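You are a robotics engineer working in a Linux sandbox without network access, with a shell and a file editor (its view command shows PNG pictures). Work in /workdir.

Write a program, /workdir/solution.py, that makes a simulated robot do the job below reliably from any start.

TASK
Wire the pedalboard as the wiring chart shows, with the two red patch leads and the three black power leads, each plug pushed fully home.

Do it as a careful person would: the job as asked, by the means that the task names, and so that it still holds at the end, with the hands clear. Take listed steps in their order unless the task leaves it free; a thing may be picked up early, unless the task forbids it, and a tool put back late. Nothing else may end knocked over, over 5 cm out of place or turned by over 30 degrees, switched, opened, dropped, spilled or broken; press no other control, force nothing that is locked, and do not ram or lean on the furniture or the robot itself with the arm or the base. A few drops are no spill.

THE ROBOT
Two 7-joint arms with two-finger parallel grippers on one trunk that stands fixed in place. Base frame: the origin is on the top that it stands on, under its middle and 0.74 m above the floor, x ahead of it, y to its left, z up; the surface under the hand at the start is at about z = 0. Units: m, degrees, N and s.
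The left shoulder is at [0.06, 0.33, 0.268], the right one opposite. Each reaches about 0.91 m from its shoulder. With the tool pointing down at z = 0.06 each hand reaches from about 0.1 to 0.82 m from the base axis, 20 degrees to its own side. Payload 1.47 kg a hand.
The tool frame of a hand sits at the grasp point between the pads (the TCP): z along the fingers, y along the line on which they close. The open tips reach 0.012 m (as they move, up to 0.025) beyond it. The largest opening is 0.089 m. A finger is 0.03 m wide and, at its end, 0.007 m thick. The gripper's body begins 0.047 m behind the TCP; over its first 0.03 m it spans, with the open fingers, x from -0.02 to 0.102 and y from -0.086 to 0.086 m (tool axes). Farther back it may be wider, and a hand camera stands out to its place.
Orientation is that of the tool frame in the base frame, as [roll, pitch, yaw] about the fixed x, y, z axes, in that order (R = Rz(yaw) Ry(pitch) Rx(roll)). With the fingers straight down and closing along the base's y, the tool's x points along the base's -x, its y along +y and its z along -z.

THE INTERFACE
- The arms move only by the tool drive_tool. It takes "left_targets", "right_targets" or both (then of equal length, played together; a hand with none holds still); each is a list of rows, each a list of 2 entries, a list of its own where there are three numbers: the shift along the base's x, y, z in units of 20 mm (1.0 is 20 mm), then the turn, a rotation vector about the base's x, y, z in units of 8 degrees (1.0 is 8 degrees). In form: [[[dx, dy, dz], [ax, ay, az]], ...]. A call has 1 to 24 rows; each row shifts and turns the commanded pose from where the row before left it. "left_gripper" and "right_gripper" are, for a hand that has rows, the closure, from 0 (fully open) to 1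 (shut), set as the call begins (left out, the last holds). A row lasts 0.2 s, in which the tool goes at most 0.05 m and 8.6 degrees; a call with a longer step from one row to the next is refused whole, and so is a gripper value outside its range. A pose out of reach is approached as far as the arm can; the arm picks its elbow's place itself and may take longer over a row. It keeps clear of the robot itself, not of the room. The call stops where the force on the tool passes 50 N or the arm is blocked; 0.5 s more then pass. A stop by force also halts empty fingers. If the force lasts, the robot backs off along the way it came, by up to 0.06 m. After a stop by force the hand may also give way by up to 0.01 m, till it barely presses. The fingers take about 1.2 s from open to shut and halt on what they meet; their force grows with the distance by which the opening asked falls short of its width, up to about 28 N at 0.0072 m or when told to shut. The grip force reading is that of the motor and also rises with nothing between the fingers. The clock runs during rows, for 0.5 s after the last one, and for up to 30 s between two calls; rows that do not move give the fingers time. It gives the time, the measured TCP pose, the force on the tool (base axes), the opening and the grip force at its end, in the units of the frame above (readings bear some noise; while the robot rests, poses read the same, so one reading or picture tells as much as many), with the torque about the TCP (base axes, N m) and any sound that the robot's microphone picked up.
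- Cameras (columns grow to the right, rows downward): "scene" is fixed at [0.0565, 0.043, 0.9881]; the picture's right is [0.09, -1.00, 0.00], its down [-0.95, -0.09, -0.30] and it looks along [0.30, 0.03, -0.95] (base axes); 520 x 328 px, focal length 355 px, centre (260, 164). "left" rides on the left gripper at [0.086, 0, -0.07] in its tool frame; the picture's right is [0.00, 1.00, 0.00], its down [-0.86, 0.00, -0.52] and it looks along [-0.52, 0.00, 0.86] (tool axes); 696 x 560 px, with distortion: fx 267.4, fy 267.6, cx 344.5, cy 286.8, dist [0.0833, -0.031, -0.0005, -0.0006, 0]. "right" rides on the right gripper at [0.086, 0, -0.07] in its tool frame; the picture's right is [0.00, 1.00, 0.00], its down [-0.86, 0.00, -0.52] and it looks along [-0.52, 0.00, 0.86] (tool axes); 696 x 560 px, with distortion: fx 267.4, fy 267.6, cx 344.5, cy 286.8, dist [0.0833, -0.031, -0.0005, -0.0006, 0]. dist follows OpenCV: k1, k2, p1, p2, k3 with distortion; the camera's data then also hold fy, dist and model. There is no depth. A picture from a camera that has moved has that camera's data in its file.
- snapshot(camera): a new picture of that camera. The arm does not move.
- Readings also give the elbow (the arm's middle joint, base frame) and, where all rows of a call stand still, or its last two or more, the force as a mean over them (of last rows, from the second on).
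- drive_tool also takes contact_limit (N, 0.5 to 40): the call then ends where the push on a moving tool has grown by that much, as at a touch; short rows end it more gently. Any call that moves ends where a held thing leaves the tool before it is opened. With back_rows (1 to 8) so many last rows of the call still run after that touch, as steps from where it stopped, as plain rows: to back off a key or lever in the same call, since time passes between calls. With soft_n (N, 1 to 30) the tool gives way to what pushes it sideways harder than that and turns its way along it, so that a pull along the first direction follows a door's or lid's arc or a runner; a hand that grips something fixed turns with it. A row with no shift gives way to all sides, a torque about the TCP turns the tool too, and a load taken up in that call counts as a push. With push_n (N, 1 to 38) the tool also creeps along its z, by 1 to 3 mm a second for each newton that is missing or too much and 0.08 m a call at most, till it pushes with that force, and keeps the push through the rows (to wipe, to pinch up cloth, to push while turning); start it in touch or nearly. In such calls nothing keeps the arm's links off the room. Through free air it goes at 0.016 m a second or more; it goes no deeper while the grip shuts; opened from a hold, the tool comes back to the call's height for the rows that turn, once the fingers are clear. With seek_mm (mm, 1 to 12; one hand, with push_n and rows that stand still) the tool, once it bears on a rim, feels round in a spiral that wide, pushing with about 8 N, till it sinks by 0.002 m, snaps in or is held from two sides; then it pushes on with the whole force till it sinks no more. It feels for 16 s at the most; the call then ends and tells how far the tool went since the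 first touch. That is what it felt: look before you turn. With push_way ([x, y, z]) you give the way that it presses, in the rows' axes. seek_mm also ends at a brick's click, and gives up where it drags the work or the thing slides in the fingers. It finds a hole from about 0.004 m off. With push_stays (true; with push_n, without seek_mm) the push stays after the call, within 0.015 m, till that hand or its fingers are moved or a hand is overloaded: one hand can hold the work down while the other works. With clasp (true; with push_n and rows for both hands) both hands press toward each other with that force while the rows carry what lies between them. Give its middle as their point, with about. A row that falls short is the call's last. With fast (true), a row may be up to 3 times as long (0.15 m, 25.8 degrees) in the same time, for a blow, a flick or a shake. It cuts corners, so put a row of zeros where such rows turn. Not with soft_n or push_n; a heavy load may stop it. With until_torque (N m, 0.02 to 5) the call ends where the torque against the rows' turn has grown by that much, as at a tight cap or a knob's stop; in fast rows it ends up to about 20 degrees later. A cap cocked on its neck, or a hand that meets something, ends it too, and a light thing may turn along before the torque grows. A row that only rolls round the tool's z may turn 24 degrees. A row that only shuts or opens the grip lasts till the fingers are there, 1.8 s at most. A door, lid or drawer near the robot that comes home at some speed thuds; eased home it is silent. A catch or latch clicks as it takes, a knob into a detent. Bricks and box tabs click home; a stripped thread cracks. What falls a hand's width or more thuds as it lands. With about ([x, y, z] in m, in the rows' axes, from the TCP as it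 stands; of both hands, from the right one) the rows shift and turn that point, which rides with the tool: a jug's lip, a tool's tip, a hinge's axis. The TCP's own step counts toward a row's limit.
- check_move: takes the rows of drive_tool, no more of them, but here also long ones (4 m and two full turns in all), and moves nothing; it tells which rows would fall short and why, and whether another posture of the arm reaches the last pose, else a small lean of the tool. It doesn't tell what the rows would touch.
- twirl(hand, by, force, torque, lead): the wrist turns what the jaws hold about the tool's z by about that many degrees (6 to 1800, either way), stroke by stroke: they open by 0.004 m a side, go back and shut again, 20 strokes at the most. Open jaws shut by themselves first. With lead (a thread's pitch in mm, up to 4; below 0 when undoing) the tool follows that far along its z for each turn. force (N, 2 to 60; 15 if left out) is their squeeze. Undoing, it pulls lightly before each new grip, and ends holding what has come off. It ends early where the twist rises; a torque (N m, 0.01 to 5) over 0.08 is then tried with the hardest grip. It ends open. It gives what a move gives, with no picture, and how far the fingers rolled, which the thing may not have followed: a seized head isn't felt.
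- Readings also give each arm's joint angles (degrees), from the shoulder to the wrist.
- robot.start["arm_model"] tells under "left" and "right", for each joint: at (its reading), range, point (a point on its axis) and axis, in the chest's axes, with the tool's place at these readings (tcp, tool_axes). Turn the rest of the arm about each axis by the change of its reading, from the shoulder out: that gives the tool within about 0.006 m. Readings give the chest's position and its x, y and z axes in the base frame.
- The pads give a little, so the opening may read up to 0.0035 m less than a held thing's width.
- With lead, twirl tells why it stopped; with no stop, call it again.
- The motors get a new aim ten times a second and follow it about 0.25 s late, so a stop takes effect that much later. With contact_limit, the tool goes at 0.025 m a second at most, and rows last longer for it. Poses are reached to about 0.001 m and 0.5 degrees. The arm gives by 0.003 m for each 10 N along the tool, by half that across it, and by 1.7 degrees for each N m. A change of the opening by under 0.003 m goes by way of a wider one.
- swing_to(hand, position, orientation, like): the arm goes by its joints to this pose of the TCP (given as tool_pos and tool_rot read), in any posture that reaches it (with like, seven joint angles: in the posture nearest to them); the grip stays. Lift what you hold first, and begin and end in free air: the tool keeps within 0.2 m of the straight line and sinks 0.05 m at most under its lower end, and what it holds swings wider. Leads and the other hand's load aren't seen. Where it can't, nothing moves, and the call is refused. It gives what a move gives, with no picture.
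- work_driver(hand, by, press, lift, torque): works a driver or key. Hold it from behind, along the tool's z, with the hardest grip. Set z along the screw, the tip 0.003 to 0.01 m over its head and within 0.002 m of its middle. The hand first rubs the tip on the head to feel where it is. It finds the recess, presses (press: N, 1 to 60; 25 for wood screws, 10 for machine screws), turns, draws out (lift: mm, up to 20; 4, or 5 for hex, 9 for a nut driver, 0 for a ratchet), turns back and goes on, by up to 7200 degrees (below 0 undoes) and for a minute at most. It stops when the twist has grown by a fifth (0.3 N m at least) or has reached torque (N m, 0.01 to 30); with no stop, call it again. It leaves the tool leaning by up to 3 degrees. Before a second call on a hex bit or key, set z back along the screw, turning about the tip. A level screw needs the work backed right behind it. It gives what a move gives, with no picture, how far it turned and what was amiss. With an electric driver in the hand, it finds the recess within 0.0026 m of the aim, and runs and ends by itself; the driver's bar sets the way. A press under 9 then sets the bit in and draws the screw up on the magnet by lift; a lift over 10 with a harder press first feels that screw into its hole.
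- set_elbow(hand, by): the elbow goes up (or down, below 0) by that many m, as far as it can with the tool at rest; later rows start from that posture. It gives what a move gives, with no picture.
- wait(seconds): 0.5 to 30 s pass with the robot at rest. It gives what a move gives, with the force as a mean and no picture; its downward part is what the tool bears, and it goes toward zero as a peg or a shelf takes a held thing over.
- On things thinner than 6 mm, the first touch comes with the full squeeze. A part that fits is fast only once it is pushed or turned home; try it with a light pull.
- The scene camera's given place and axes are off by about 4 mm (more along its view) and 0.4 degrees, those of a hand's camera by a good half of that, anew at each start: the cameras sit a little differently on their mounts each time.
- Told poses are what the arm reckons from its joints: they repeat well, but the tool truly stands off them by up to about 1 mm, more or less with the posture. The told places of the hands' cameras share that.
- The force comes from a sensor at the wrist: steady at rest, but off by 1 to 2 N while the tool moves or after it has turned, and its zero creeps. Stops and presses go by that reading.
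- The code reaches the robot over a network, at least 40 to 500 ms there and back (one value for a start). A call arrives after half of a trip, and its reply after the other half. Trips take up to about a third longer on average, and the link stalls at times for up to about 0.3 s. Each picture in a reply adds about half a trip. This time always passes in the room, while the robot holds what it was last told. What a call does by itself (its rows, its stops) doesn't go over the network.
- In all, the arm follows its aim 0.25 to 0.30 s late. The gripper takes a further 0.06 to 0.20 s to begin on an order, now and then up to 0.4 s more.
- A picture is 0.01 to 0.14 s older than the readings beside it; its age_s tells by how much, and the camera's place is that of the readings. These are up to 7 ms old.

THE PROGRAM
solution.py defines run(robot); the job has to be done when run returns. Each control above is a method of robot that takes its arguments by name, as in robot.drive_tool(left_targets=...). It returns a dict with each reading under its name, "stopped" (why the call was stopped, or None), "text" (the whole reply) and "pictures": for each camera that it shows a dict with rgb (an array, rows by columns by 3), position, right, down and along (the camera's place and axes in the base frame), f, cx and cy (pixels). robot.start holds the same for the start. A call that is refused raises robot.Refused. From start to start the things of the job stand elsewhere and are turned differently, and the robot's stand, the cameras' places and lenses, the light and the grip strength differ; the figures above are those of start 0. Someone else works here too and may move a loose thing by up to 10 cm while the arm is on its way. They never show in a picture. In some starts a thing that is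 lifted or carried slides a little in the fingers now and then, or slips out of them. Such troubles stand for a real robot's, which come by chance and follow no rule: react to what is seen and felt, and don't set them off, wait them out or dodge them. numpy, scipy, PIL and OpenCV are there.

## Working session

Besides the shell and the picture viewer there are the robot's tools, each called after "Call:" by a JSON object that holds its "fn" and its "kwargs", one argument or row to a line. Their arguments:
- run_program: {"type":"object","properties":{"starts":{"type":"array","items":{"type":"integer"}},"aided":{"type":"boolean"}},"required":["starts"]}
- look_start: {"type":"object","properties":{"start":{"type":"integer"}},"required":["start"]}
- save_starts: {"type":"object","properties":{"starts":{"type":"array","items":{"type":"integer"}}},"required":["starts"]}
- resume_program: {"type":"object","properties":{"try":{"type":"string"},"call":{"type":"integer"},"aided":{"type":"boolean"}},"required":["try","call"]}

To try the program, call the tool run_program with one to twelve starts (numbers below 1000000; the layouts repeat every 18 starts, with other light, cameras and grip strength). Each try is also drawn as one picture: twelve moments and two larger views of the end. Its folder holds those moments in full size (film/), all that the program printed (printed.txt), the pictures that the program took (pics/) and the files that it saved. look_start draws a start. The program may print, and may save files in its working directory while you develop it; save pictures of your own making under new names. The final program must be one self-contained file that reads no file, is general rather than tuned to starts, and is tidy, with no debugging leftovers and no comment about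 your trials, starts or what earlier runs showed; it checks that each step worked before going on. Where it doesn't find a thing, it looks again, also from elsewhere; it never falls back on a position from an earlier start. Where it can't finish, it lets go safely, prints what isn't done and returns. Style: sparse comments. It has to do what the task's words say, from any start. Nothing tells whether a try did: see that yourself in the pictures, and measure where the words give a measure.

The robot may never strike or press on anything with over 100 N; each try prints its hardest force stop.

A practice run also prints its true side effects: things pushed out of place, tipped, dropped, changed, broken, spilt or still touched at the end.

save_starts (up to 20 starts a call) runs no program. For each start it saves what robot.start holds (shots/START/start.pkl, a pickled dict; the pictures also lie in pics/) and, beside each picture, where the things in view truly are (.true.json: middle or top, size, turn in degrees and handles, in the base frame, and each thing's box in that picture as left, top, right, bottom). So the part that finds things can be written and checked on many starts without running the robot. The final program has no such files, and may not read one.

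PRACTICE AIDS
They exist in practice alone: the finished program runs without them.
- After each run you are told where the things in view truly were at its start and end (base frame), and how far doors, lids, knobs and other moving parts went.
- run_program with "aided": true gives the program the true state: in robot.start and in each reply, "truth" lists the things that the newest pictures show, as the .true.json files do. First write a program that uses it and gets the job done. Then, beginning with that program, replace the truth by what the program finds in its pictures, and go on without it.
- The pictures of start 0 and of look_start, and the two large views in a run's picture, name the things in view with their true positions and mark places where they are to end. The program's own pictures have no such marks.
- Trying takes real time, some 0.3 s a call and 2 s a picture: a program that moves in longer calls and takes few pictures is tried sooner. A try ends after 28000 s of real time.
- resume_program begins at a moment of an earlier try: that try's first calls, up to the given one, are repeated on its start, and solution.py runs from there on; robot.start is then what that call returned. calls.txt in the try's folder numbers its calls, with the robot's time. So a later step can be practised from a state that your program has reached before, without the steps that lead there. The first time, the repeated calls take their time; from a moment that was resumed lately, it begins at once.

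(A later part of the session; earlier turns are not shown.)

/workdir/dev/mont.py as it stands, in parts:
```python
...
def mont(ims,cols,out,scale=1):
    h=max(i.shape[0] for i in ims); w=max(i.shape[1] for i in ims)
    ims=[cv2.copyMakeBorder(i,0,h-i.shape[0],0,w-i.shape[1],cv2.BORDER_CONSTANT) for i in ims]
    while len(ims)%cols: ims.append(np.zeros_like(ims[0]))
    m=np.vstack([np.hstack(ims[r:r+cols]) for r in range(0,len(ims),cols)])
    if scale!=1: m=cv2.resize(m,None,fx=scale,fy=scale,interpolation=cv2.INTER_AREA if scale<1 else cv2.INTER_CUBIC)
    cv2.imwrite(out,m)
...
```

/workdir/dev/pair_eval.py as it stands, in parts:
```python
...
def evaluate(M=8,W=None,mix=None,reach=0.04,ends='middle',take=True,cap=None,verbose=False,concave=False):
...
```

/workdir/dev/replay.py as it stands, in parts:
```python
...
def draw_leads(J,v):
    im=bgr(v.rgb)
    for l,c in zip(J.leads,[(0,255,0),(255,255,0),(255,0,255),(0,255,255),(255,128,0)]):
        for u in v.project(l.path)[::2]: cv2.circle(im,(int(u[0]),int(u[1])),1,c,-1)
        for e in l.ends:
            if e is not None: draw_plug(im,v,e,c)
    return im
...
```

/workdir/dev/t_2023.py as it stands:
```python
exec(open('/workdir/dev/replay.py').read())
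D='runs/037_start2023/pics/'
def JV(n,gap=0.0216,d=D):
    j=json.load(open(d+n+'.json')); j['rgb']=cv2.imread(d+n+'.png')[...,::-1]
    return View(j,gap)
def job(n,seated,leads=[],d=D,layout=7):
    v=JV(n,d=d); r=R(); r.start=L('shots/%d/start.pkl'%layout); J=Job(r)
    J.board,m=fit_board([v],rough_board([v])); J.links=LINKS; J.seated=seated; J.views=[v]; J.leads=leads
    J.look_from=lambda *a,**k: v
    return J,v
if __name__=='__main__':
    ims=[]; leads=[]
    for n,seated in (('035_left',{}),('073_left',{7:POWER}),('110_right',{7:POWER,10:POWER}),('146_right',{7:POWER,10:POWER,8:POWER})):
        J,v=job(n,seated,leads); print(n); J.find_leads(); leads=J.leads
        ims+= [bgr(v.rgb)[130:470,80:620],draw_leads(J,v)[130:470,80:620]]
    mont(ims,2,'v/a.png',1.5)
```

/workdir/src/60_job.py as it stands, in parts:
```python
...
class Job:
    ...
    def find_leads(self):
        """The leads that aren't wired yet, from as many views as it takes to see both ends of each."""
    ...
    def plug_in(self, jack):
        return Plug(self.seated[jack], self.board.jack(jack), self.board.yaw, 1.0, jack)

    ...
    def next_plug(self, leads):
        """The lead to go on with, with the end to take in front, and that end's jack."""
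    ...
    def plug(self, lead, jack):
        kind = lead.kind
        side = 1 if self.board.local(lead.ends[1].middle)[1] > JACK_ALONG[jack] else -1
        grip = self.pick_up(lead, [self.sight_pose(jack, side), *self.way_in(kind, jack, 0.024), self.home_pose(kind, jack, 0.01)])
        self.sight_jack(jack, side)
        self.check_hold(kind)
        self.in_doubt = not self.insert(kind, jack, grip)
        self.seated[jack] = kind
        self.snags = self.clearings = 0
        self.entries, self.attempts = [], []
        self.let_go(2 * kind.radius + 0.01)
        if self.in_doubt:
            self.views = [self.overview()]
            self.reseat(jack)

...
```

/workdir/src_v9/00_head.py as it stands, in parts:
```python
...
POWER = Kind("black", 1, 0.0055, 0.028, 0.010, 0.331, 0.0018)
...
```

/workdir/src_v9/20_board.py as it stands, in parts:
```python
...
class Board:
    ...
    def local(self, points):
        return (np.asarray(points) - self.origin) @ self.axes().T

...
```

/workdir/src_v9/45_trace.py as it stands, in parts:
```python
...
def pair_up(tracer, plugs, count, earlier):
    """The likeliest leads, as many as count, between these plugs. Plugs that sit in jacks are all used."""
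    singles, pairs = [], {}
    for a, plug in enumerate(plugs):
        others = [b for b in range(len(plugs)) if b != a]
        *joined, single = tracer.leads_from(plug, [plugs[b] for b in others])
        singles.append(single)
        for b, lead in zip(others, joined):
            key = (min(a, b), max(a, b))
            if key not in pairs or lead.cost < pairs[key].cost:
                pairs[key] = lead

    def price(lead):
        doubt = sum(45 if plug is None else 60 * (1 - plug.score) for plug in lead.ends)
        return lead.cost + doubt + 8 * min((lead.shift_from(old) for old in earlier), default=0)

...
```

```bash
cd /workdir && cat > dev/t_tune.py <<'E'
exec(open('/workdir/dev/pair_eval.py').read())
evaluate(M=40,verbose=25)
for mix in (0,5,10,20):
    evaluate(M=40,mix=mix,verbose=6)
evaluate(M=35)
evaluate(M=40,take=False,verbose=6)
rows=evaluate(M=40)
for r in rows:
    if r[2]: print(r)
E
timeout 500 python dev/t_tune.py
```

```text
{'M': 40, 'W': None, 'mix': None, 'reach': 0.04, 'ends': 'middle', 'cap': None, 'concave': False} n 880 wrong 0 <10 2 <25 9 <50 47 false 0 lone 9 [ 4.  5. 11. 12. 13. 20. 22. 23.]
    4 0 0 012_start37 133 black 0 [5, 4, 3, 2, 0, -1, -1, -1] ((0, 1), (2, 3))
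    5 0 0 022_start102 117 black 1 [1, 4, 0, 2, 3, 5, -1, -1] ((0, 2), (1, 5), (3, 4))
    11 0 0 028_start126 112 black 0 [4, 5, 3, 2, 1, 0] ((0, 1), (2, 3), (4, 5))
    12 0 0 012_start51 104 black 0 [5, 2, 3, 0, 1, 4] ((0, 5), (1, 2), (3, 4))
    13 0 1 012_start51 298 black 1 [4, 1, 5, 0] ((0,), (1, 3))
    20 0 0 027_start126 277 black 0 [4, 2, 5, 3, -1] ((0, 2), (1, 3))
    22 0 0 027_start135 30 black 0 [4, 5, 3, 2, 1, 0] ((0, 1), (2, 3), (4, 5))
    23 0 0 021_start73 61 black 0 [5, 4, 2, 0, 3, 1] ((0, 1), (2, 4), (3, 5))
    24 0 0 022_start91 61 black 0 [4, 5, 2, 0, 3, 1] ((0, 1), (2, 4), (3, 5))
    25 0 0 036_start34 30 black 0 [5, 4, 3, 2, 1, 0] ((0, 1), (2, 3), (4, 5))
    26 0 0 028_start20 112 black 0 [4, 5, 0, 1, 2, 3] ((0, 1), (2, 3), (4, 5))
    26 0 0 028_start34 30 black 0 [5, 4, 3, 2, 1, 0] ((0, 1), (2, 3), (4, 5))
    28 0 0 012_start51 379 black 0 [3, 1, 0, 2] ((0, 3), (1, 2))
    29 0 0 012_start37 92 red 0 [0, 2, 1, 3, -1] ((0, 2), (1, 3))
    30 0 0 012_start37 113 black 0 [4, 5, 3, 2, 0, -1, -1, -1] ((4,), (0, 1), (2, 3))
    31 0 0 022_start96 173 black 0 [4, 5, 2, 1, 0, 3, -1] ((0, 1), (2, 5), (3, 4))
    32 0 0 036_start27 30 black 0 [0, 4, 1, 5, 3, 2] ((0, 2), (1, 3), (4, 5))
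    32 0 0 012_start37 154 black 0 [5, 4, 3, 2, 0, -1, -1, -1] ((0, 1), (2, 3))
    33 0 0 028_start27 30 black 0 [3, 4, 5, 2, 1, 0] ((0, 3), (1, 2), (4, 5))
    34 0 0 024_start115 30 black 0 [4, 5, 1, 3, 2, 0, -1] ((0, 1), (2, 5), (3, 4))
    35 0 0 012_start51 239 black 0 [5, 0, 1, 4] ((0, 3), (1, 2))
    36 0 0 036_start1056 338 black 0 [4, 5, 3, 2, -1] ((0, 1), (2, 3))
    38 0 0 037_start2023 35 black 0 [0, 2, 3, 4, 1, 5, 3] ((0, 4), (1, 2), (3, 5))
    38 0 0 027_start126 83 black 0 [4, 2, 5, 1, 0, 3] ((0, 2), (1, 5), (3, 4))
    39 0 0 021_start73 236 red 0 [3, 1, 0, 2] ((0, 3), (1, 2))
{'M': 40, 'W': None, 'mix': 0, 'reach': 0.04, 'ends': 'middle', 'cap': None, 'concave': False} n 880 wrong 0 <10 2 <25 19 <50 67 false 0 lone 0 [ 4.  4. 11. 12. 12. 12. 15. 15.]
    4 0 0 012_start37 133 black 0 [5, 4, 3, 2, 0, -1, -1, -1] ((0, 1), (2, 3))
    4 0 0 022_start102 117 black 1 [1, 4, 0, 2, 3, 5, -1, -1] ((0, 2), (1, 5), (3, 4))
    11 0 0 020_start65 34 black 0 [5, 4, 3, 2, 1, 0, -1] ((0, 1), (2, 3), (4, 5))
    12 0 0 028_start126 112 black 0 [4, 5, 3, 2, 1, 0] ((0, 1), (2, 3), (4, 5))
    12 0 0 022_start96 47 black 0 [4, 5, 2, 1, 3, 0, -1] ((0, 1), (2, 4), (3, 5))
    12 0 0 012_start51 104 black 0 [5, 2, 3, 0, 1, 4] ((0, 5), (1, 2), (3, 4))
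{'M': 40, 'W': None, 'mix': 5, 'reach': 0.04, 'ends': 'middle', 'cap': None, 'concave': False} n 880 wrong 0 <10 2 <25 14 <50 51 false 0 lone 0 [ 4.  5. 11. 12. 16. 21. 21. 22.]
    4 0 0 012_start37 133 black 0 [5, 4, 3, 2, 0, -1, -1, -1] ((0, 1), (2, 3))
    5 0 0 022_start102 117 black 1 [1, 4, 0, 2, 3, 5, -1, -1] ((0, 2), (1, 5), (3, 4))
    11 0 0 028_start126 112 black 0 [4, 5, 3, 2, 1, 0] ((0, 1), (2, 3), (4, 5))
    12 0 0 012_start51 104 black 0 [5, 2, 3, 0, 1, 4] ((0, 5), (1, 2), (3, 4))
    16 0 0 012_start51 298 black 1 [4, 1, 5, 0] ((0, 2), (1, 3))
    21 0 0 022_start96 47 black 0 [4, 5, 2, 1, 3, 0, -1] ((0, 1), (2, 4), (3, 5))
{'M': 40, 'W': None, 'mix': 10, 'reach': 0.04, 'ends': 'middle', 'cap': None, 'concave': False} n 880 wrong 0 <10 2 <25 9 <50 50 false 0 lone 3 [ 4.  5. 11. 12. 13. 20. 22. 23.]
    4 0 0 012_start37 133 black 0 [5, 4, 3, 2, 0, -1, -1, -1] ((0, 1), (2, 3))
    5 0 0 022_start102 117 black 1 [1, 4, 0, 2, 3, 5, -1, -1] ((0, 2), (1, 5), (3, 4))
    11 0 0 028_start126 112 black 0 [4, 5, 3, 2, 1, 0] ((0, 1), (2, 3), (4, 5))
    12 0 0 012_start51 104 black 0 [5, 2, 3, 0, 1, 4] ((0, 5), (1, 2), (3, 4))
    13 0 1 012_start51 298 black 1 [4, 1, 5, 0] ((0,), (1, 3))
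    20 0 0 027_start126 277 black 0 [4, 2, 5, 3, -1] ((0, 2), (1, 3))
{'M': 40, 'W': None, 'mix': 20, 'reach': 0.04, 'ends': 'middle', 'cap': None, 'concave': False} n 880 wrong 0 <10 2 <25 9 <50 47 false 0 lone 4 [ 4.  5. 11. 12. 13. 20. 22. 23.]
    4 0 0 012_start37 133 black 0 [5, 4, 3, 2, 0, -1, -1, -1] ((0, 1), (2, 3))
    5 0 0 022_start102 117 black 1 [1, 4, 0, 2, 3, 5, -1, -1] ((0, 2), (1, 5), (3, 4))
    11 0 0 028_start126 112 black 0 [4, 5, 3, 2, 1, 0] ((0, 1), (2, 3), (4, 5))
    12 0 0 012_start51 104 black 0 [5, 2, 3, 0, 1, 4] ((0, 5), (1, 2), (3, 4))
    13 0 1 012_start51 298 black 1 [4, 1, 5, 0] ((0,), (1, 3))
    20 0 0 027_start126 277 black 0 [4, 2, 5, 3, -1] ((0, 2), (1, 3))
{'M': 35, 'W': None, 'mix': None, 'reach': 0.04, 'ends': 'middle', 'cap': None, 'concave': False} n 880 wrong 0 <10 2 <25 9 <50 55 false 0 lone 8 [ 4.  5. 11. 11. 13. 17. 22. 23.]
{'M': 40, 'W': None, 'mix': None, 'reach': 0.04, 'ends': 'middle', 'cap': None, 'concave': False} n 880 wrong 0 <10 7 <25 17 <50 67 false 0 lone 9 [ 2.  4.  4.  5.  7.  8.  9. 11.]
    2 0 0 028_start27 232 red 1 [1, 2, 0, 3] ((0, 2), (1, 3))
    4 0 0 021_start82 199 red 1 [0, 2, 1, 3] ((0, 2), (1, 3))
    4 0 0 012_start37 133 black 0 [5, 4, 3, 2, 0, -1, -1, -1] ((0, 1), (2, 3))
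    5 0 0 022_start102 117 black 1 [1, 4, 0, 2, 3, 5, -1, -1] ((0, 2), (1, 5), (3, 4))
    7 0 0 021_start89 59 black 1 [0, 4, 5, 3, 2, 1] ((0, 5), (1, 2), (3, 4))
    8 0 0 036_start1056 79 black 1 [1, 5, 4, 2, 3, 0, -1, -1] ((0, 5), (1, 2), (3, 4))
{'M': 40, 'W': None, 'mix': None, 'reach': 0.04, 'ends': 'middle', 'cap': None, 'concave': False} n 880 wrong 0 <10 2 <25 9 <50 47 false 0 lone 9 [ 4.  5. 11. 12. 13. 20. 22. 23.]
(np.float64(13.157292343830846), 0, 1, '012_start51', 298, 'black', 1, [4, 1, 5, 0], ((0,), (1, 3)))
(np.float64(9921.173619959141), 0, 1, '020_start55', 697, 'black', 1, [0, 1, -1], ((0,),))
(np.float64(117.32017251599791), 0, 1, '020_start65', 93, 'black', 0, [4, 5, 1, 0], ((2,), (0, 1)))
(np.float64(104.00485735322235), 0, 1, '020_start65', 130, 'black', 0, [4, 5, 1, 0, -1, -1], ((2,), (0, 1)))
(np.float64(59.63129846058101), 0, 1, '021_start73', 303, 'black', 1, [3, 5, 0, 4, 2, 1], ((0,), (1, 3), (2, 5)))
(np.float64(9873.214579578265), 0, 1, '027_start126', 497, 'black', 0, [3, 2], ((0,),))
(np.float64(96.30206751243918), 0, 1, '027_start126', 640, 'red', 0, [2, 3, 0, 1], ((0,), (2, 3)))
(np.float64(96.94017903716818), 0, 1, '027_start126', 939, 'red', 0, [3, 2, 0, 1], ((1,), (2, 3)))
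(np.float64(9859.328665493158), 0, 1, '028_start126', 548, 'black', 0, [5, 4, -1], ((0,),))
```

```bash
cd /workdir && cp -r src src_v10 && python - <<'E'
p='src/45_trace.py'; s=open(p).read()
s=s.replace('''    """The likeliest leads, as many as count, between these plugs. Plugs that sit in jacks are all used."""
''','''    """The likeliest leads, as many as count, between these plugs. Plugs that sit in jacks are all used.

    Plugs that lie where the ends of an earlier lead did are likely to belong together still."""
''')
s=s.replace("doubt + 8 * min(","doubt + 40 * min(")
open(p,'w').write(s)
p='src/60_job.py'; s=open(p).read()
s=s.replace('''        self.seated[jack] = kind
        self.snags = self.clearings = 0
''','''        self.seated[jack] = kind
        taken = lead.ends[0]
        for known in self.leads:
            known.ends = [self.plug_in(jack) if end is taken else end for end in known.ends]
        self.snags = self.clearings = 0
''')
open(p,'w').write(s)
E
diff -r src src_v10; cat dev/replay.py | head -60; cat dev/build.sh dev/final.py
```

```text
diff -r src/45_trace.py src_v10/45_trace.py
101,103c101
<     """The likeliest leads, as many as count, between these plugs. Plugs that sit in jacks are all used.
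< 
<     Plugs that lie where the ends of an earlier lead did are likely to belong together still."""
---
>     """The likeliest leads, as many as count, between these plugs. Plugs that sit in jacks are all used."""
116c114
<         return lead.cost + doubt + 40 * min((lead.shift_from(old) for old in earlier), default=0)
---
>         return lead.cost + doubt + 8 * min((lead.shift_from(old) for old in earlier), default=0)
diff -r src/60_job.py src_v10/60_job.py
439,441d438
<         taken = lead.ends[0]
<         for known in self.leads:
<             known.ends = [self.plug_in(jack) if end is taken else end for end in known.ends]
exec(open('/workdir/dev/lib.py').read())
np.set_printoptions(suppress=True,linewidth=200)
class R: pass
LINKS=[(POWER,1,6),(POWER,4,8),(POWER,7,10),(PATCH,2,9),(PATCH,3,11)]
def pics(run): return sorted(glob.glob(run+'/p*.pkl'),key=lambda f:int(f.split('/p')[-1].split('_')[0]))
def pic(run,n): return glob.glob(run+'/p%03d_*'%n)[0]
def SV(f): return LV(f,LP(f)['shift'])
def job_at(run,n):
    f=pic(run,n); v=SV(f); r=R(); r.start=L('shots/%d/start.pkl'%(int(run.split('start')[1])%18))
    J=Job(r); J.board=fit_board([v],Board(*v.p['board']))[0]; J.views=[v]; J.links=LINKS; J.hand=v.p['hand']
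    J.seated={j:PATCH if k=='red' else POWER for j,k in v.p['seated'].items()}
    later=[g for g in pics(run)[pics(run).index(f)+1:][:2] if 'find_leads' in g or 'look_from' in g]
    J.look_from=lambda *a,**k: SV(later.pop(0)) if later else v
    return J
def draw_leads(J,v):
    im=bgr(v.rgb)
    for l,c in zip(J.leads,[(0,255,0),(255,255,0),(255,0,255),(0,255,255),(255,128,0)]):
        for u in v.project(l.path)[::2]: cv2.circle(im,(int(u[0]),int(u[1])),1,c,-1)
        for e in l.ends:
            if e is not None: draw_plug(im,v,e,c)
    return im
def draw_grip(im,v,pose,opening,c=(255,255,255)):
    for s in (-1,1):
        poly(im,v.project(pose.point(np.array([(x,s*(opening/2+y),finger_reach(opening)) for x,y in((-.015,0),(.015,0),(.015,.007),(-.015,.007))]))),c,True)
cd /workdir && cat src/*.py dev/wrap.py > solution.py && python -m py_compile solution.py && rm -rf __pycache__
import glob,re,ast
parts=[]
for f in sorted(glob.glob('src/*.py')):
    lines=[l for l in open(f).read().strip('\n').split('\n') if not re.search(r'\bnote\(',l)]
    parts.append('\n'.join(lines))
s='\n\n\n'.join(parts)+'\n'
s=s.replace("except self.robot.Refused as refusal:","except self.robot.Refused:")
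ast.parse(s)
open('solution.py','w').write(s)
```

```bash
cd /workdir && cat > dev/t_2023b.py <<'E'
src=open('/workdir/dev/t_2023.py').read().split("if __name__")[0]
exec(src)
J,v=job('035_left',{},[]); J.find_leads(); leads=J.leads
lead,jack=J.next_plug(leads); print('move',jack,J.board.local(lead.ends[0].middle).round(3))
ims=[draw_leads(J,v)[130:470,80:620]]
J.seated={jack:POWER}; taken=lead.ends[0]
for known in J.leads: known.ends=[J.plug_in(jack) if end is taken else end for end in known.ends]
J,v=job('073_left',{7:POWER},leads); J.find_leads()
ims+=[draw_leads(J,v)[130:470,80:620]]
mont(ims,2,'v/a.png',1.5)
E
python dev/t_2023b.py
```

```text
lead red 3.3 (None, [-241.0, 76.0], 106, 0.97) (None, [-117.0, -380.0], -74, 0.62)
lead red 3.9 (None, [-102.0, 166.0], 95, 0.96) (None, [-68.0, -309.0], -86, 0.94)
lead black 3.5 (None, [-203.0, -216.0], -110, 0.99) (None, [-158.0, 156.0], 91, 0.97)
lead black 4.7 (None, [-124.0, -225.0], -116, 0.99) (None, [-70.0, 142.0], 94, 0.98)
lead black 5.4 (None, [-20.0, -308.0], -75, 0.97) (None, [-145.0, 50.0], 98, 0.93)
hindrances [0.18000000715255737, 0.0, 0.0, 0.0, 0.25999999046325684]
plan [('black', [-124, -225, -70, 142], (7, 10)), ('black', [-20, -308, -145, 50], (4, 8)), ('red', [-102, 166, -68, -309], (3, 11)), ('red', [-241, 76, -117, -380], (2, 9)), ('black', [-203, -216, -158, 156], (1, 6))] 1.07 [0.8, 0.3, 0.0, 0.0, 0.3, 0.0, 0.0, 0.0, 0.0, 0.0]
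move 7 [-0.07   0.142  0.006]
lead red 3.9 (None, [-117.0, -379.0], -74, 0.6) (None, [-241.0, 76.0], 106, 0.97)
lead red 3.5 (None, [-103.0, 166.0], 94, 0.94) (None, [-68.0, -308.0], -87, 0.94)
lead black 71.0 (None, [-136.0, -243.0], -118, 0.97) (7, [-14.0, -58.0], 0, 1.0)
lead black 2.8 (None, [-203.0, -216.0], -112, 0.99) (None, [-158.0, 157.0], 89, 0.99)
lead black 4.8 (None, [-20.0, -307.0], -76, 0.96) (None, [-145.0, 50.0], 98, 0.95)
```

View /workdir/v/a.png

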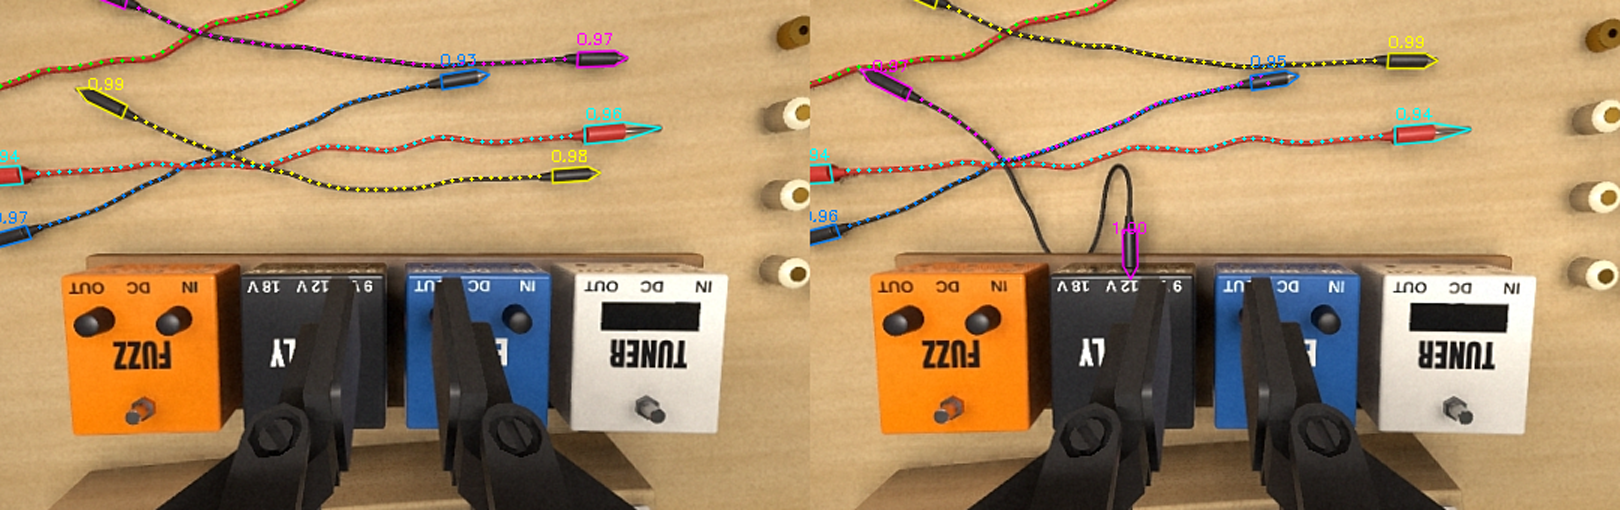

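```bash
cd /workdir && python dev/final.py && awk 'length>140' solution.py; python -c "import solution"; rm -rf __pycache__; cp solution.py dev/solution_v11.py; md5sum solution.py; diff dev/solution_v10.py solution.py; grep -n "note" solution.py
```

```text
238b274b69d45b63a5dd530938e9efbd  solution.py
668c668,670
<     """The likeliest leads, as many as count, between these plugs. Plugs that sit in jacks are all used."""
---
>     """The likeliest leads, as many as count, between these plugs. Plugs that sit in jacks are all used.
> 
>     Plugs that lie where the ends of an earlier lead did are likely to belong together still."""
681c683
<         return lead.cost + doubt + 8 * min((lead.shift_from(old) for old in earlier), default=0)
---
>         return lead.cost + doubt + 40 * min((lead.shift_from(old) for old in earlier), default=0)
1560a1563,1565
>         taken = lead.ends[0]
>         for known in self.leads:
>             known.ends = [self.plug_in(jack) if end is taken else end for end in known.ends]
```

Call:
{"fn": "run_program", "kwargs": {
  "starts": [3007,3009,3011,3012,3013,3015,3018,3019,3020,3021,3022,3023]
}}

```text
start 3007: the program ran to its end; ended at 1189 s after 671 calls; force stops 1, the hardest at 234 N; side effects: va knob2 was pushed out of place; pb board was pushed out of place; picture: runs/038_start3007/film.png
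truly, at the start (base frame, m): red patch lead middle [0.349, -0.003, 0.004]; patch plug middle [0.341, 0.237, 0.007], turned 11.0 degrees; patch plug middle [0.325, -0.244, 0.007], turned 176.0 degrees; red patch lead middle [0.275, 0.081, 0.003]; patch plug middle [0.281, 0.323, 0.007], turned 12.0 degrees; patch plug middle [0.268, -0.161, 0.007], turned 159.0 degrees; black power lead middle [0.427, -0.077, 0.002]; power plug middle [0.369, 0.101, 0.005], turned 18.0 degrees; power plug middle [0.482, -0.255, 0.005], turned -162.0 degrees; black power lead middle [0.327, -0.037, 0.002]; power plug middle [0.306, 0.143, 0.005], turned 166.0 degrees; power plug middle [0.374, -0.217, 0.005], turned 5.0 degrees; black power lead middle [0.187, 0.073, 0.002]; power plug middle [0.171, 0.26, 0.005], turned -175.0 degrees; power plug middle [0.205, -0.112, 0.005], turned 6.0 degrees; pedalboard middle [0.488, 0.039, 0.04], turned -85.0 degrees
truly, at the end (base frame, m): red patch lead middle [0.288, -0.008, 0.004]; patch plug middle [0.308, -0.24, 0.007], turned -154.0 degrees; red patch lead middle [0.257, 0.081, 0.003]; patch plug middle [0.216, 0.314, 0.007], turned -175.0 degrees; patch plug middle [0.23, -0.156, 0.007], turned 135.0 degrees; black power lead middle [0.31, -0.034, 0.044]; power plug middle [0.353, 0.059, 0.006], turned 138.0 degrees; power plug middle [0.245, -0.017, 0.072], turned 153.0 degrees; black power lead middle [0.29, -0.042, 0.003]; power plug middle [0.363, -0.201, 0.006], turned -139.0 degrees; black power lead middle [0.151, 0.108, 0.003]; power plug middle [0.147, 0.293, 0.006], turned -167.0 degrees; power plug middle [0.148, -0.077, 0.005], turned 7.0 degrees
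oard wasn't found
Trying again: the pedalboard wasn't found
Trying again: the pedalboard wasn't found
Trying again: the pedalboard wasn't found
Trying again: the pedalboard wasn't found
Trying again: the pedalboard wasn't found
Trying again: the pedalboard wasn't found
Trying again: the pedalboard wasn't found
Trying again: the pedalboard wasn't found
Trying again: the pedalboard wasn't found
Trying again: the pedalboard wasn't found
Trying again: the pedalboard wasn't found
Trying again: the pedalboard wasn't found
Trying again: the pedalboard wasn't found
Trying again: the pedalboard wasn't found
Trying again: the pedalboard wasn't found
Trying again: the pedalboard wasn't found
Trying again: the pedalboard wasn't found
Trying again: the pedalboard wasn't found
Trying again: the pedalboard wasn't found
Trying again: the pedalboard wasn't found
Trying again: the pedalboard wasn't found
Trying again: the pedalboard wasn't found
Trying again: the pedalboard wasn't found
Trying again: the pedalboard wasn't found
Trying again: the pedalboard wasn't found
Trying again: the pedalboard wasn't found
Trying again: the pedalboard wasn't found
Trying again: the pedalboard wasn't found
Trying again: the pedalboard wasn't found
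Trying again: the pedalboard wasn't found
Trying again: the pedalboard wasn't found
Trying again: the pedalboard wasn't found
Trying again: the pedalboard wasn't found
Trying again: the pedalboard wasn't found
Trying again: the pedalboard wasn't found
Trying again: the pedalboard wasn't found
Trying again: the pedalboard wasn't found
Trying again: the pedalboard wasn't found
Trying again: the pedalboard wasn't found
Trying again: the pedalboard wasn't found
Trying again: the pedalboard wasn't found
Trying again: the pedalboard wasn't found
Trying again: the pedalboard wasn't found
Trying again: the pedalboard wasn't found
Trying again: the pedalboard wasn't found
Trying again: the pedalboard wasn't found
Trying again: the pedalboard wasn't found
Trying again: the pedalboard wasn't found
Trying again: the pedalboard wasn't found
Trying again: the pedalboard wasn't found
Trying again: the pedalboard wasn't found
Trying again: the pedalboard wasn't found
Trying again: the pedalboard wasn't found
Not done: the black lead from TUNER DC to SUPPLY 9 V
Not done: the red lead from TUNER OUT to FUZZ IN
Not done: the red lead from ECHO IN to FUZZ OUT
Not done: the black lead from ECHO DC to SUPPLY 18 V
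Not done: the black lead from SUPPLY 12 V to FUZZ DC

start 3009: the program ran to its end; ended at 633 s after 384 calls; force stops 0; side effects: none; picture: runs/038_start3009/film.png
truly, at the start (base frame, m): red patch lead middle [0.346, -0.011, 0.003]; patch plug middle [0.34, 0.231, 0.007], turned 9.0 degrees; patch plug middle [0.351, -0.253, 0.007], turned 175.0 degrees; red patch lead middle [0.266, -0.087, 0.004]; patch plug middle [0.158, 0.12, 0.007], turned 37.0 degrees; patch plug middle [0.297, -0.324, 0.007], turned -177.0 degrees; black power lead middle [0.386, -0.089, 0.002]; power plug middle [0.364, 0.096, 0.005], turned -174.0 degrees; power plug middle [0.407, -0.275, 0.005], turned 7.0 degrees; black power lead middle [0.276, 0.086, 0.002]; power plug middle [0.24, 0.269, 0.005], turned -169.0 degrees; power plug middle [0.31, -0.098, 0.005], turned 11.0 degrees; black power lead middle [0.218, -0.016, 0.002]; power plug middle [0.218, 0.171, 0.005], turned -180.0 degrees; power plug middle [0.222, -0.203, 0.005], turned 1.0 degrees; wiring chart middle [0.661, 0.02, 0.191], turned -90.0 degrees
truly, at the end (base frame, m): red patch lead middle [0.331, 0.012, 0.016]; patch plug middle [0.429, 0.158, 0.034], turned 80.0 degrees; patch plug middle [0.454, -0.119, 0.034], turned -86.0 degrees; red patch lead middle [0.34, -0.046, 0.018]; patch plug middle [0.434, 0.109, 0.034], turned -83.0 degrees; patch plug middle [0.46, -0.184, 0.034], turned -89.0 degrees; black power lead middle [0.341, -0.009, 0.015]; power plug middle [0.426, 0.076, 0.034], turned -84.0 degrees; power plug middle [0.44, -0.071, 0.034], turned 99.0 degrees; black power lead middle [0.338, 0.08, 0.018]; power plug middle [0.416, 0.19, 0.034], turned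 -80.0 degrees; power plug middle [0.434, -0.005, 0.034], turned 100.0 degrees; black power lead middle [0.344, -0.105, 0.02]; power plug middle [0.436, -0.038, 0.034], turned -89.0 degrees; power plug middle [0.447, -0.152, 0.034], turned -85.0 degrees

start 3011: the program ran to its end; ended at 773 s after 426 calls; force stops 0; side effects: none; picture: runs/038_start3011/film.png
truly, at the start (base frame, m): red patch lead middle [0.352, 0.055, 0.003]; patch plug middle [0.361, 0.297, 0.007], turned -175.0 degrees; patch plug middle [0.34, -0.187, 0.007], turned -2.0 degrees; red patch lead middle [0.307, -0.072, 0.003]; patch plug middle [0.268, 0.167, 0.007], turned 24.0 degrees; patch plug middle [0.344, -0.311, 0.007], turned 168.0 degrees; black power lead middle [0.301, -0.017, 0.005]; power plug middle [0.143, 0.02, 0.006], turned 94.0 degrees; power plug middle [0.375, -0.164, 0.005], turned -178.0 degrees; black power lead middle [0.325, 0.126, 0.002]; power plug middle [0.329, 0.313, 0.005], turned 178.0 degrees; power plug middle [0.322, -0.061, 0.005], turned -1.0 degrees; black power lead middle [0.216, 0.041, 0.002]; power plug middle [0.222, 0.228, 0.005], turned 178.0 degrees; power plug middle [0.214, -0.145, 0.005], turned -1.0 degrees; wiring chart middle [0.661, 0.02, 0.191], turned -90.0 degrees
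truly, at the end (base frame, m): red patch lead middle [0.339, 0.002, 0.016]; patch plug middle [0.448, 0.131, 0.034], turned 61.0 degrees; patch plug middle [0.447, -0.147, 0.034], turned -91.0 degrees; red patch lead middle [0.34, -0.063, 0.017]; patch plug middle [0.448, 0.082, 0.034], turned -89.0 degrees; patch plug middle [0.447, -0.213, 0.034], turned 96.0 degrees; black power lead middle [0.35, 0.073, 0.02]; power plug middle [0.438, 0.164, 0.034], turned 89.0 degrees; power plug middle [0.437, -0.032, 0.034], turned 93.0 degrees; black power lead middle [0.348, -0.009, 0.018]; power plug middle [0.438, 0.049, 0.034], turned 90.0 degrees; power plug middle [0.437, -0.098, 0.034], turned 90.0 degrees; black power lead middle [0.339, -0.126, 0.02]; power plug middle [0.437, -0.065, 0.034], turned -92.0 degrees; power plug middle [0.437, -0.18, 0.034], turned -98.0 degrees
Trying again: the plug isn't held

start 3012: the program ran to its end; ended at 675 s after 408 calls; force stops 0; side effects: none; picture: runs/038_start3012/film.png
truly, at the start (base frame, m): red patch lead middle [0.38, -0.109, 0.003]; patch plug middle [0.328, 0.127, 0.007], turned 23.0 degrees; patch plug middle [0.432, -0.345, 0.007], turned -176.0 degrees; red patch lead middle [0.285, 0.057, 0.003]; patch plug middle [0.294, 0.299, 0.007], turned 8.0 degrees; patch plug middle [0.274, -0.185, 0.007], turned 163.0 degrees; black power lead middle [0.399, 0.02, 0.003]; power plug middle [0.395, 0.206, 0.005], turned 0.0 degrees; power plug middle [0.386, -0.165, 0.006], turned -168.0 degrees; black power lead middle [0.374, 0.097, 0.003]; power plug middle [0.337, 0.28, 0.005], turned -171.0 degrees; power plug middle [0.423, -0.083, 0.006], turned 9.0 degrees; black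 power lead middle [0.221, -0.043, 0.002]; power plug middle [0.208, 0.143, 0.005], turned -176.0 degrees; power plug middle [0.237, -0.229, 0.005], turned 5.0 degrees; pedalboard middle [0.501, -0.013, 0.039], turned -90.0 degrees
truly, at the end (base frame, m): red patch lead middle [0.347, -0.076, 0.014]; patch plug middle [0.443, 0.074, 0.034], turned -87.0 degrees; patch plug middle [0.456, -0.221, 0.034], turned -89.0 degrees; red patch lead middle [0.336, -0.019, 0.016]; patch plug middle [0.441, 0.123, 0.034], turned 17.0 degrees; patch plug middle [0.453, -0.155, 0.034], turned -89.0 degrees; black power lead middle [0.355, 0.035, 0.016]; power plug middle [0.429, 0.155, 0.034], turned -85.0 degrees; power plug middle [0.438, -0.041, 0.034], turned -90.0 degrees; black power lead middle [0.351, -0.012, 0.019]; power plug middle [0.434, 0.041, 0.034], turned 92.0 degrees; power plug middle [0.441, -0.106, 0.034], turned 92.0 degrees; black power lead middle [0.344, -0.136, 0.018]; power plug middle [0.439, -0.073, 0.034], turned -97.0 degrees; power plug middle [0.444, -0.188, 0.034], turned -91.0 degrees
Trying again: the plug isn't held

start 3013: the program ran to its end; ended at 639 s after 370 calls; force stops 0; side effects: none; picture: runs/038_start3013/film.png
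truly, at the start (base frame, m): red patch lead middle [0.337, 0.01, 0.004]; patch plug middle [0.339, 0.252, 0.007], turned 179.0 degrees; patch plug middle [0.339, -0.232, 0.007], turned 1.0 degrees; red patch lead middle [0.24, -0.064, 0.003]; patch plug middle [0.194, 0.173, 0.007], turned 156.0 degrees; patch plug middle [0.288, -0.301, 0.007], turned 19.0 degrees; black power lead middle [0.351, 0.033, 0.004]; power plug middle [0.369, 0.217, 0.005], turned 179.0 degrees; power plug middle [0.289, -0.14, 0.005], turned -31.0 degrees; black power lead middle [0.331, -0.049, 0.002]; power plug middle [0.289, 0.132, 0.005], turned 5.0 degrees; power plug middle [0.386, -0.228, 0.005], turned -167.0 degrees; black power lead middle [0.261, 0.052, 0.003]; power plug middle [0.283, 0.238, 0.005], turned -6.0 degrees; power plug middle [0.212, -0.126, 0.006], turned 158.0 degrees; cream control knob middle [0.398, 0.378, 0.01], turned -90.0 degrees
truly, at the end (base frame, m): red patch lead middle [0.318, 0.025, 0.017]; patch plug middle [0.435, 0.162, 0.034], turned -93.0 degrees; patch plug middle [0.414, -0.132, 0.034], turned -94.0 degrees; red patch lead middle [0.317, 0.078, 0.019]; patch plug middle [0.438, 0.211, 0.034], turned -91.0 degrees; patch plug middle [0.419, -0.066, 0.034], turned 88.0 degrees; black power lead middle [0.328, 0.051, 0.019]; power plug middle [0.422, 0.13, 0.034], turned 86.0 degrees; power plug middle [0.412, -0.017, 0.034], turned 87.0 degrees; black power lead middle [0.324, -0.044, 0.02]; power plug middle [0.414, 0.016, 0.034], turned -94.0 degrees; power plug middle [0.406, -0.099, 0.034], turned -99.0 degrees; black power lead middle [0.335, 0.147, 0.019]; power plug middle [0.43, 0.245, 0.034], turned -98.0 degrees; power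 plug middle [0.417, 0.049, 0.034], turned 86.0 degrees

start 3015: the program ran to its end; ended at 638 s after 413 calls; force stops 0; side effects: none; picture: runs/038_start3015/film.png
truly, at the start (base frame, m): red patch lead middle [0.361, -0.048, 0.003]; patch plug middle [0.336, 0.193, 0.007], turned -7.0 degrees; patch plug middle [0.385, -0.288, 0.007], turned -175.0 degrees; red patch lead middle [0.284, -0.018, 0.003]; patch plug middle [0.272, 0.224, 0.007], turned 18.0 degrees; patch plug middle [0.294, -0.26, 0.007], turned 160.0 degrees; black power lead middle [0.389, 0.052, 0.002]; power plug middle [0.391, 0.238, 0.005], turned 179.0 degrees; power plug middle [0.387, -0.135, 0.005], turned 0.0 degrees; black power lead middle [0.333, 0.086, 0.002]; power plug middle [0.36, 0.27, 0.005], turned 171.0 degrees; power plug middle [0.306, -0.099, 0.005], turned -8.0 degrees; black power lead middle [0.23, -0.08, 0.002]; power plug middle [0.219, 0.106, 0.005], turned -177.0 degrees; power plug middle [0.245, -0.266, 0.005], turned 4.0 degrees; pedalboard middle [0.483, 0.054, 0.039], turned -91.0 degrees
truly, at the end (base frame, m): red patch lead middle [0.327, -0.018, 0.016]; patch plug middle [0.428, 0.144, 0.034], turned 90.0 degrees; patch plug middle [0.426, -0.151, 0.034], turned 90.0 degrees; red patch lead middle [0.317, 0.056, 0.015]; patch plug middle [0.428, 0.193, 0.034], turned 87.0 degrees; patch plug middle [0.426, -0.085, 0.034], turned 91.0 degrees; black power lead middle [0.334, 0.012, 0.025]; power plug middle [0.417, 0.111, 0.034], turned -89.0 degrees; power plug middle [0.416, -0.036, 0.034], turned -92.0 degrees; black power lead middle [0.35, -0.017, 0.017]; power plug middle [0.417, -0.003, 0.034], turned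 90.0 degrees; power plug middle [0.416, -0.118, 0.034], turned 87.0 degrees; black power lead middle [0.329, 0.127, 0.02]; power plug middle [0.418, 0.226, 0.034], turned 89.0 degrees; power plug middle [0.417, 0.03, 0.034], turned 87.0 degrees
Trying again: the right hand didn't get there: stopped in row 24 (right hand): the force on the tool changed by as much as was asked; the commanded pose now lies on the row's line, as far along as the tool got

start 3018: the program ran to its end; ended at 1052 s after 633 calls; force stops 0; side effects: none; picture: runs/038_start3018/film.png
truly, at the start (base frame, m): red patch lead middle [0.263, 0.08, 0.003]; patch plug middle [0.439, 0.247, 0.007], turned -38.0 degrees; patch plug middle [0.087, -0.086, 0.007], turned 126.0 degrees; red patch lead middle [0.29, 0.191, 0.003]; patch plug middle [0.461, 0.362, 0.007], turned -35.0 degrees; patch plug middle [0.117, 0.021, 0.007], turned 120.0 degrees; black power lead middle [0.327, 0.078, 0.002]; power plug middle [0.456, 0.213, 0.005], turned 136.0 degrees; power plug middle [0.198, -0.057, 0.005], turned -43.0 degrees; black power lead middle [0.325, 0.173, 0.002]; power plug middle [0.456, 0.307, 0.005], turned 135.0 degrees; power plug middle [0.196, 0.039, 0.005], turned -44.0 degrees; black power lead middle [0.238, 0.248, 0.002]; power plug middle [0.353, 0.395, 0.005], turned 142.0 degrees; power plug middle [0.125, 0.099, 0.005], turned -37.0 degrees; wiring chart middle [0.558, -0.097, 0.191], turned -133.0 degrees
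truly, at the end (base frame, m): red patch lead middle [0.297, 0.127, 0.014]; patch plug middle [0.47, 0.142, 0.034], turned 44.0 degrees; patch plug middle [0.272, -0.053, 0.034], turned -140.0 degrees; red patch lead middle [0.278, 0.087, 0.017]; patch plug middle [0.435, 0.108, 0.034], turned -134.0 degrees; patch plug middle [0.225, -0.099, 0.034], turned -138.0 degrees; black power lead middle [0.353, 0.157, 0.028]; power plug middle [0.485, 0.172, 0.034], turned -132.0 degrees; power plug middle [0.347, 0.035, 0.033], turned -141.0 degrees; black power lead middle [0.312, 0.121, 0.02]; power plug middle [0.405, 0.093, 0.034], turned -138.0 degrees; power plug middle [0.3, -0.011, 0.034], turned 47.0 degrees; black power lead middle [0.249, 0.051, 0.023]; power plug middle [0.323, 0.013, 0.034], turned 28.0 degrees; power plug middle [0.242, -0.069, 0.034], turned -136.0 degrees
Trying again: the right hand didn't get there: stopped in row 7 (right hand): the force on the tool changed by as much as was asked; the commanded pose now lies on the row's line, as far along as the tool got
Trying again: the lead caught or slipped: stopped in row 8 (right hand): the force on the tool changed by as much as was asked; the commanded pose now lies on the row's line, as far along as the tool got
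Trying again: the lead caught or slipped: stopped in row 6 (right hand): the force on the tool changed by as much as was asked; the commanded pose now lies on the row's line, as far along as the tool got

start 3019: the program ran to its end; ended at 581 s after 380 calls; force stops 0; side effects: none; picture: runs/038_start3019/film.png
truly, at the start (base frame, m): red patch lead middle [0.339, 0.027, 0.003]; patch plug middle [0.336, 0.269, 0.007], turned 8.0 degrees; patch plug middle [0.343, -0.215, 0.007], turned 174.0 degrees; red patch lead middle [0.275, 0.052, 0.003]; patch plug middle [0.28, 0.294, 0.007], turned 9.0 degrees; patch plug middle [0.268, -0.19, 0.007], turned 164.0 degrees; black power lead middle [0.376, -0.009, 0.002]; power plug middle [0.376, 0.177, 0.005], turned 179.0 degrees; power plug middle [0.375, -0.196, 0.005], turned 0.0 degrees; black power lead middle [0.296, 0.019, 0.002]; power plug middle [0.289, 0.206, 0.005], turned -178.0 degrees; power plug middle [0.304, -0.167, 0.005], turned 3.0 degrees; black power lead middle [0.238, -0.078, 0.002]; power plug middle [0.244, 0.108, 0.005], turned 178.0 degrees; power plug middle [0.236, -0.265, 0.005], turned -1.0 degrees; pedalboard middle [0.485, -0.019, 0.039], turned -86.0 degrees
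truly, at the end (base frame, m): red patch lead middle [0.317, -0.024, 0.015]; patch plug middle [0.414, 0.114, 0.034], turned 93.0 degrees; patch plug middle [0.436, -0.163, 0.034], turned -87.0 degrees; red patch lead middle [0.323, -0.089, 0.017]; patch plug middle [0.418, 0.066, 0.034], turned 93.0 degrees; patch plug middle [0.441, -0.228, 0.034], turned 95.0 degrees; black power lead middle [0.322, 0.04, 0.016]; power plug middle [0.401, 0.146, 0.034], turned -84.0 degrees; power plug middle [0.417, -0.049, 0.034], turned -86.0 degrees; black power lead middle [0.322, -0.044, 0.017]; power plug middle [0.41, 0.032, 0.034], turned 93.0 degrees; power plug middle [0.422, -0.115, 0.034], turned 95.0 degrees; black power lead middle [0.327, -0.148, 0.019]; power plug middle [0.42, -0.082, 0.034], turned 94.0 degrees; power plug middle [0.429, -0.196, 0.034], turned -81.0 degrees
Trying again: the left hand didn't get there: stopped in row 9 (left hand): the force on the tool changed by as much as was asked; the commanded pose now lies on the row's line, as far along as the tool got

start 3020: the program ran to its end; ended at 570 s after 378 calls; force stops 0; side effects: none; picture: runs/038_start3020/film.png
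truly, at the start (base frame, m): red patch lead middle [0.324, -0.014, 0.003]; patch plug middle [0.298, 0.225, 0.007], turned -171.0 degrees; patch plug middle [0.317, -0.255, 0.007], turned 165.0 degrees; red patch lead middle [0.268, 0.06, 0.003]; patch plug middle [0.26, 0.302, 0.007], turned 12.0 degrees; patch plug middle [0.273, -0.182, 0.007], turned 167.0 degrees; black power lead middle [0.382, -0.033, 0.002]; power plug middle [0.383, 0.154, 0.005], turned 179.0 degrees; power plug middle [0.379, -0.219, 0.005], turned 0.0 degrees; black power lead middle [0.361, 0.118, 0.002]; power plug middle [0.334, 0.303, 0.005], turned -171.0 degrees; power plug middle [0.392, -0.066, 0.006], turned 8.0 degrees; black power lead middle [0.204, 0.007, 0.002]; power plug middle [0.198, 0.194, 0.005], turned -178.0 degrees; power plug middle [0.214, -0.18, 0.005], turned 3.0 degrees; pedalboard middle [0.498, -0.014, 0.039], turned -89.0 degrees
truly, at the end (base frame, m): red patch lead middle [0.346, -0.077, 0.015]; patch plug middle [0.444, 0.072, 0.034], turned 8.0 degrees; patch plug middle [0.461, -0.222, 0.034], turned -89.0 degrees; red patch lead middle [0.338, -0.024, 0.016]; patch plug middle [0.441, 0.121, 0.034], turned -86.0 degrees; patch plug middle [0.457, -0.156, 0.034], turned -89.0 degrees; black power lead middle [0.372, -0.035, 0.017]; power plug middle [0.435, 0.039, 0.034], turned -87.0 degrees; power plug middle [0.444, -0.108, 0.034], turned -86.0 degrees; black power lead middle [0.347, 0.049, 0.017]; power plug middle [0.429, 0.154, 0.034], turned -87.0 degrees; power plug middle [0.44, -0.042, 0.034], turned -83.0 degrees; black power lead middle [0.348, -0.14, 0.019]; power plug middle [0.442, -0.075, 0.034], turned -156.0 degrees; power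 plug middle [0.449, -0.189, 0.034], turned 101.0 degrees

start 3021: the program ran to its end; ended at 808 s after 435 calls; force stops 0; side effects: none; picture: runs/038_start3021/film.png
truly, at the start (base frame, m): red patch lead middle [0.361, 0.051, 0.003]; patch plug middle [0.387, 0.292, 0.007], turned 174.0 degrees; patch plug middle [0.339, -0.189, 0.007], turned -5.0 degrees; red patch lead middle [0.241, -0.027, 0.003]; patch plug middle [0.268, 0.213, 0.007], turned 4.0 degrees; patch plug middle [0.212, -0.268, 0.007], turned 159.0 degrees; black power lead middle [0.386, 0.0, 0.023]; power plug middle [0.477, 0.13, 0.069], turned 119.0 degrees; power plug middle [0.381, -0.175, 0.005], turned 3.0 degrees; black power lead middle [0.298, 0.067, 0.002]; power plug middle [0.31, 0.254, 0.005], turned 176.0 degrees; power plug middle [0.287, -0.119, 0.005], turned -3.0 degrees; black power lead middle [0.201, 0.024, 0.002]; power plug middle [0.207, 0.21, 0.005], turned 178.0 degrees; power plug middle [0.199, -0.163, 0.005], turned -1.0 degrees; pedalboard middle [0.485, 0.013, 0.039], turned -91.0 degrees
truly, at the end (base frame, m): red patch lead middle [0.316, 0.015, 0.017]; patch plug middle [0.427, 0.152, 0.034], turned -76.0 degrees; patch plug middle [0.429, -0.126, 0.034], turned -91.0 degrees; red patch lead middle [0.321, -0.044, 0.02]; patch plug middle [0.427, 0.103, 0.034], turned 89.0 degrees; patch plug middle [0.429, -0.192, 0.034], turned -94.0 degrees; black power lead middle [0.37, 0.064, 0.023]; power plug middle [0.417, 0.185, 0.034], turned 91.0 degrees; power plug middle [0.417, -0.011, 0.034], turned 96.0 degrees; black power lead middle [0.324, -0.007, 0.015]; power plug middle [0.417, 0.07, 0.034], turned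 74.0 degrees; power plug middle [0.418, -0.077, 0.034], turned 93.0 degrees; black power lead middle [0.321, -0.106, 0.02]; power plug middle [0.418, -0.044, 0.034], turned 96.0 degrees; power plug middle [0.419, -0.159, 0.034], turned 92.0 degrees
Trying again: a cable offers no grip

start 3022: the program ran to its end; ended at 609 s after 414 calls; force stops 0; side effects: none; picture: runs/038_start3022/film.png
truly, at the start (base frame, m): red patch lead middle [0.335, -0.004, 0.003]; patch plug middle [0.334, 0.238, 0.007], turned 9.0 degrees; patch plug middle [0.335, -0.246, 0.007], turned 172.0 degrees; red patch lead middle [0.256, 0.056, 0.003]; patch plug middle [0.246, 0.296, 0.007], turned -2.0 degrees; patch plug middle [0.268, -0.185, 0.007], turned -179.0 degrees; black power lead middle [0.375, 0.001, 0.002]; power plug middle [0.38, 0.187, 0.005], turned 173.0 degrees; power plug middle [0.371, -0.186, 0.005], turned -1.0 degrees; black power lead middle [0.305, 0.028, 0.003]; power plug middle [0.366, 0.199, 0.006], turned 161.0 degrees; power plug middle [0.301, -0.157, 0.005], turned 5.0 degrees; black power lead middle [0.257, 0.125, 0.002]; power plug middle [0.292, 0.306, 0.005], turned 173.0 degrees; power plug middle [0.243, -0.055, 0.005], turned 14.0 degrees; pedalboard middle [0.48, 0.001, 0.039], turned -88.0 degrees
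truly, at the end (base frame, m): red patch lead middle [0.315, -0.007, 0.015]; patch plug middle [0.417, 0.136, 0.034], turned -31.0 degrees; patch plug middle [0.434, -0.142, 0.034], turned -89.0 degrees; red patch lead middle [0.322, -0.066, 0.019]; patch plug middle [0.42, 0.087, 0.034], turned -86.0 degrees; patch plug middle [0.438, -0.207, 0.034], turned 109.0 degrees; black power lead middle [0.322, -0.025, 0.017]; power plug middle [0.412, 0.053, 0.034], turned -85.0 degrees; power plug middle [0.421, -0.093, 0.034], turned -87.0 degrees; black power lead middle [0.323, 0.06, 0.019]; power plug middle [0.405, 0.168, 0.034], turned -84.0 degrees; power plug middle [0.417, -0.027, 0.034], turned 95.0 degrees; black power lead middle [0.325, -0.125, 0.019]; power plug middle [0.419, -0.06, 0.034], turned -118.0 degrees; power plug middle [0.426, -0.175, 0.034], turned -89.0 degrees
Trying again: the left hand didn't get there: stopped in row 3 (left hand): the force on the tool changed by as much as was asked; the commanded pose now lies on the row's line, as far along as the tool got
Trying again: a finger came down on something

start 3023: the program ran to its end; ended at 717 s after 387 calls; force stops 0; side effects: none; picture: runs/038_start3023/film.png
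truly, at the start (base frame, m): red patch lead middle [0.338, 0.002, 0.003]; patch plug middle [0.339, 0.244, 0.007], turned 7.0 degrees; patch plug middle [0.337, -0.24, 0.007], turned 173.0 degrees; red patch lead middle [0.225, 0.059, 0.004]; patch plug middle [0.248, 0.3, 0.007], turned -5.0 degrees; patch plug middle [0.2, -0.182, 0.007], turned 175.0 degrees; black power lead middle [0.371, 0.087, 0.002]; power plug middle [0.371, 0.274, 0.005], turned 179.0 degrees; power plug middle [0.37, -0.1, 0.005], turned 0.0 degrees; black power lead middle [0.298, -0.034, 0.002]; power plug middle [0.3, 0.153, 0.005], turned 179.0 degrees; power plug middle [0.298, -0.221, 0.005], turned 0.0 degrees; black power lead middle [0.208, 0.087, 0.002]; power plug middle [0.191, 0.273, 0.005], turned -175.0 degrees; power plug middle [0.228, -0.098, 0.005], turned 5.0 degrees; pedalboard middle [0.488, -0.014, 0.039], turned -89.0 degrees
truly, at the end (base frame, m): red patch lead middle [0.322, -0.018, 0.014]; patch plug middle [0.43, 0.123, 0.034], turned -63.0 degrees; patch plug middle [0.437, -0.154, 0.034], turned -90.0 degrees; red patch lead middle [0.328, -0.068, 0.018]; patch plug middle [0.431, 0.074, 0.034], turned -86.0 degrees; patch plug middle [0.439, -0.22, 0.034], turned -90.0 degrees; black power lead middle [0.332, -0.03, 0.018]; power plug middle [0.422, 0.041, 0.034], turned 89.0 degrees; power plug middle [0.425, -0.106, 0.034], turned -88.0 degrees; black power lead middle [0.331, -0.127, 0.017]; power plug middle [0.425, -0.073, 0.034], turned 91.0 degrees; power plug middle [0.428, -0.188, 0.034], turned 92.0 degrees; black power lead middle [0.332, 0.052, 0.022]; power plug middle [0.418, 0.156, 0.034], turned -91.0 degrees; power plug middle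 [0.424, -0.04, 0.034], turned 87.0 degrees
```

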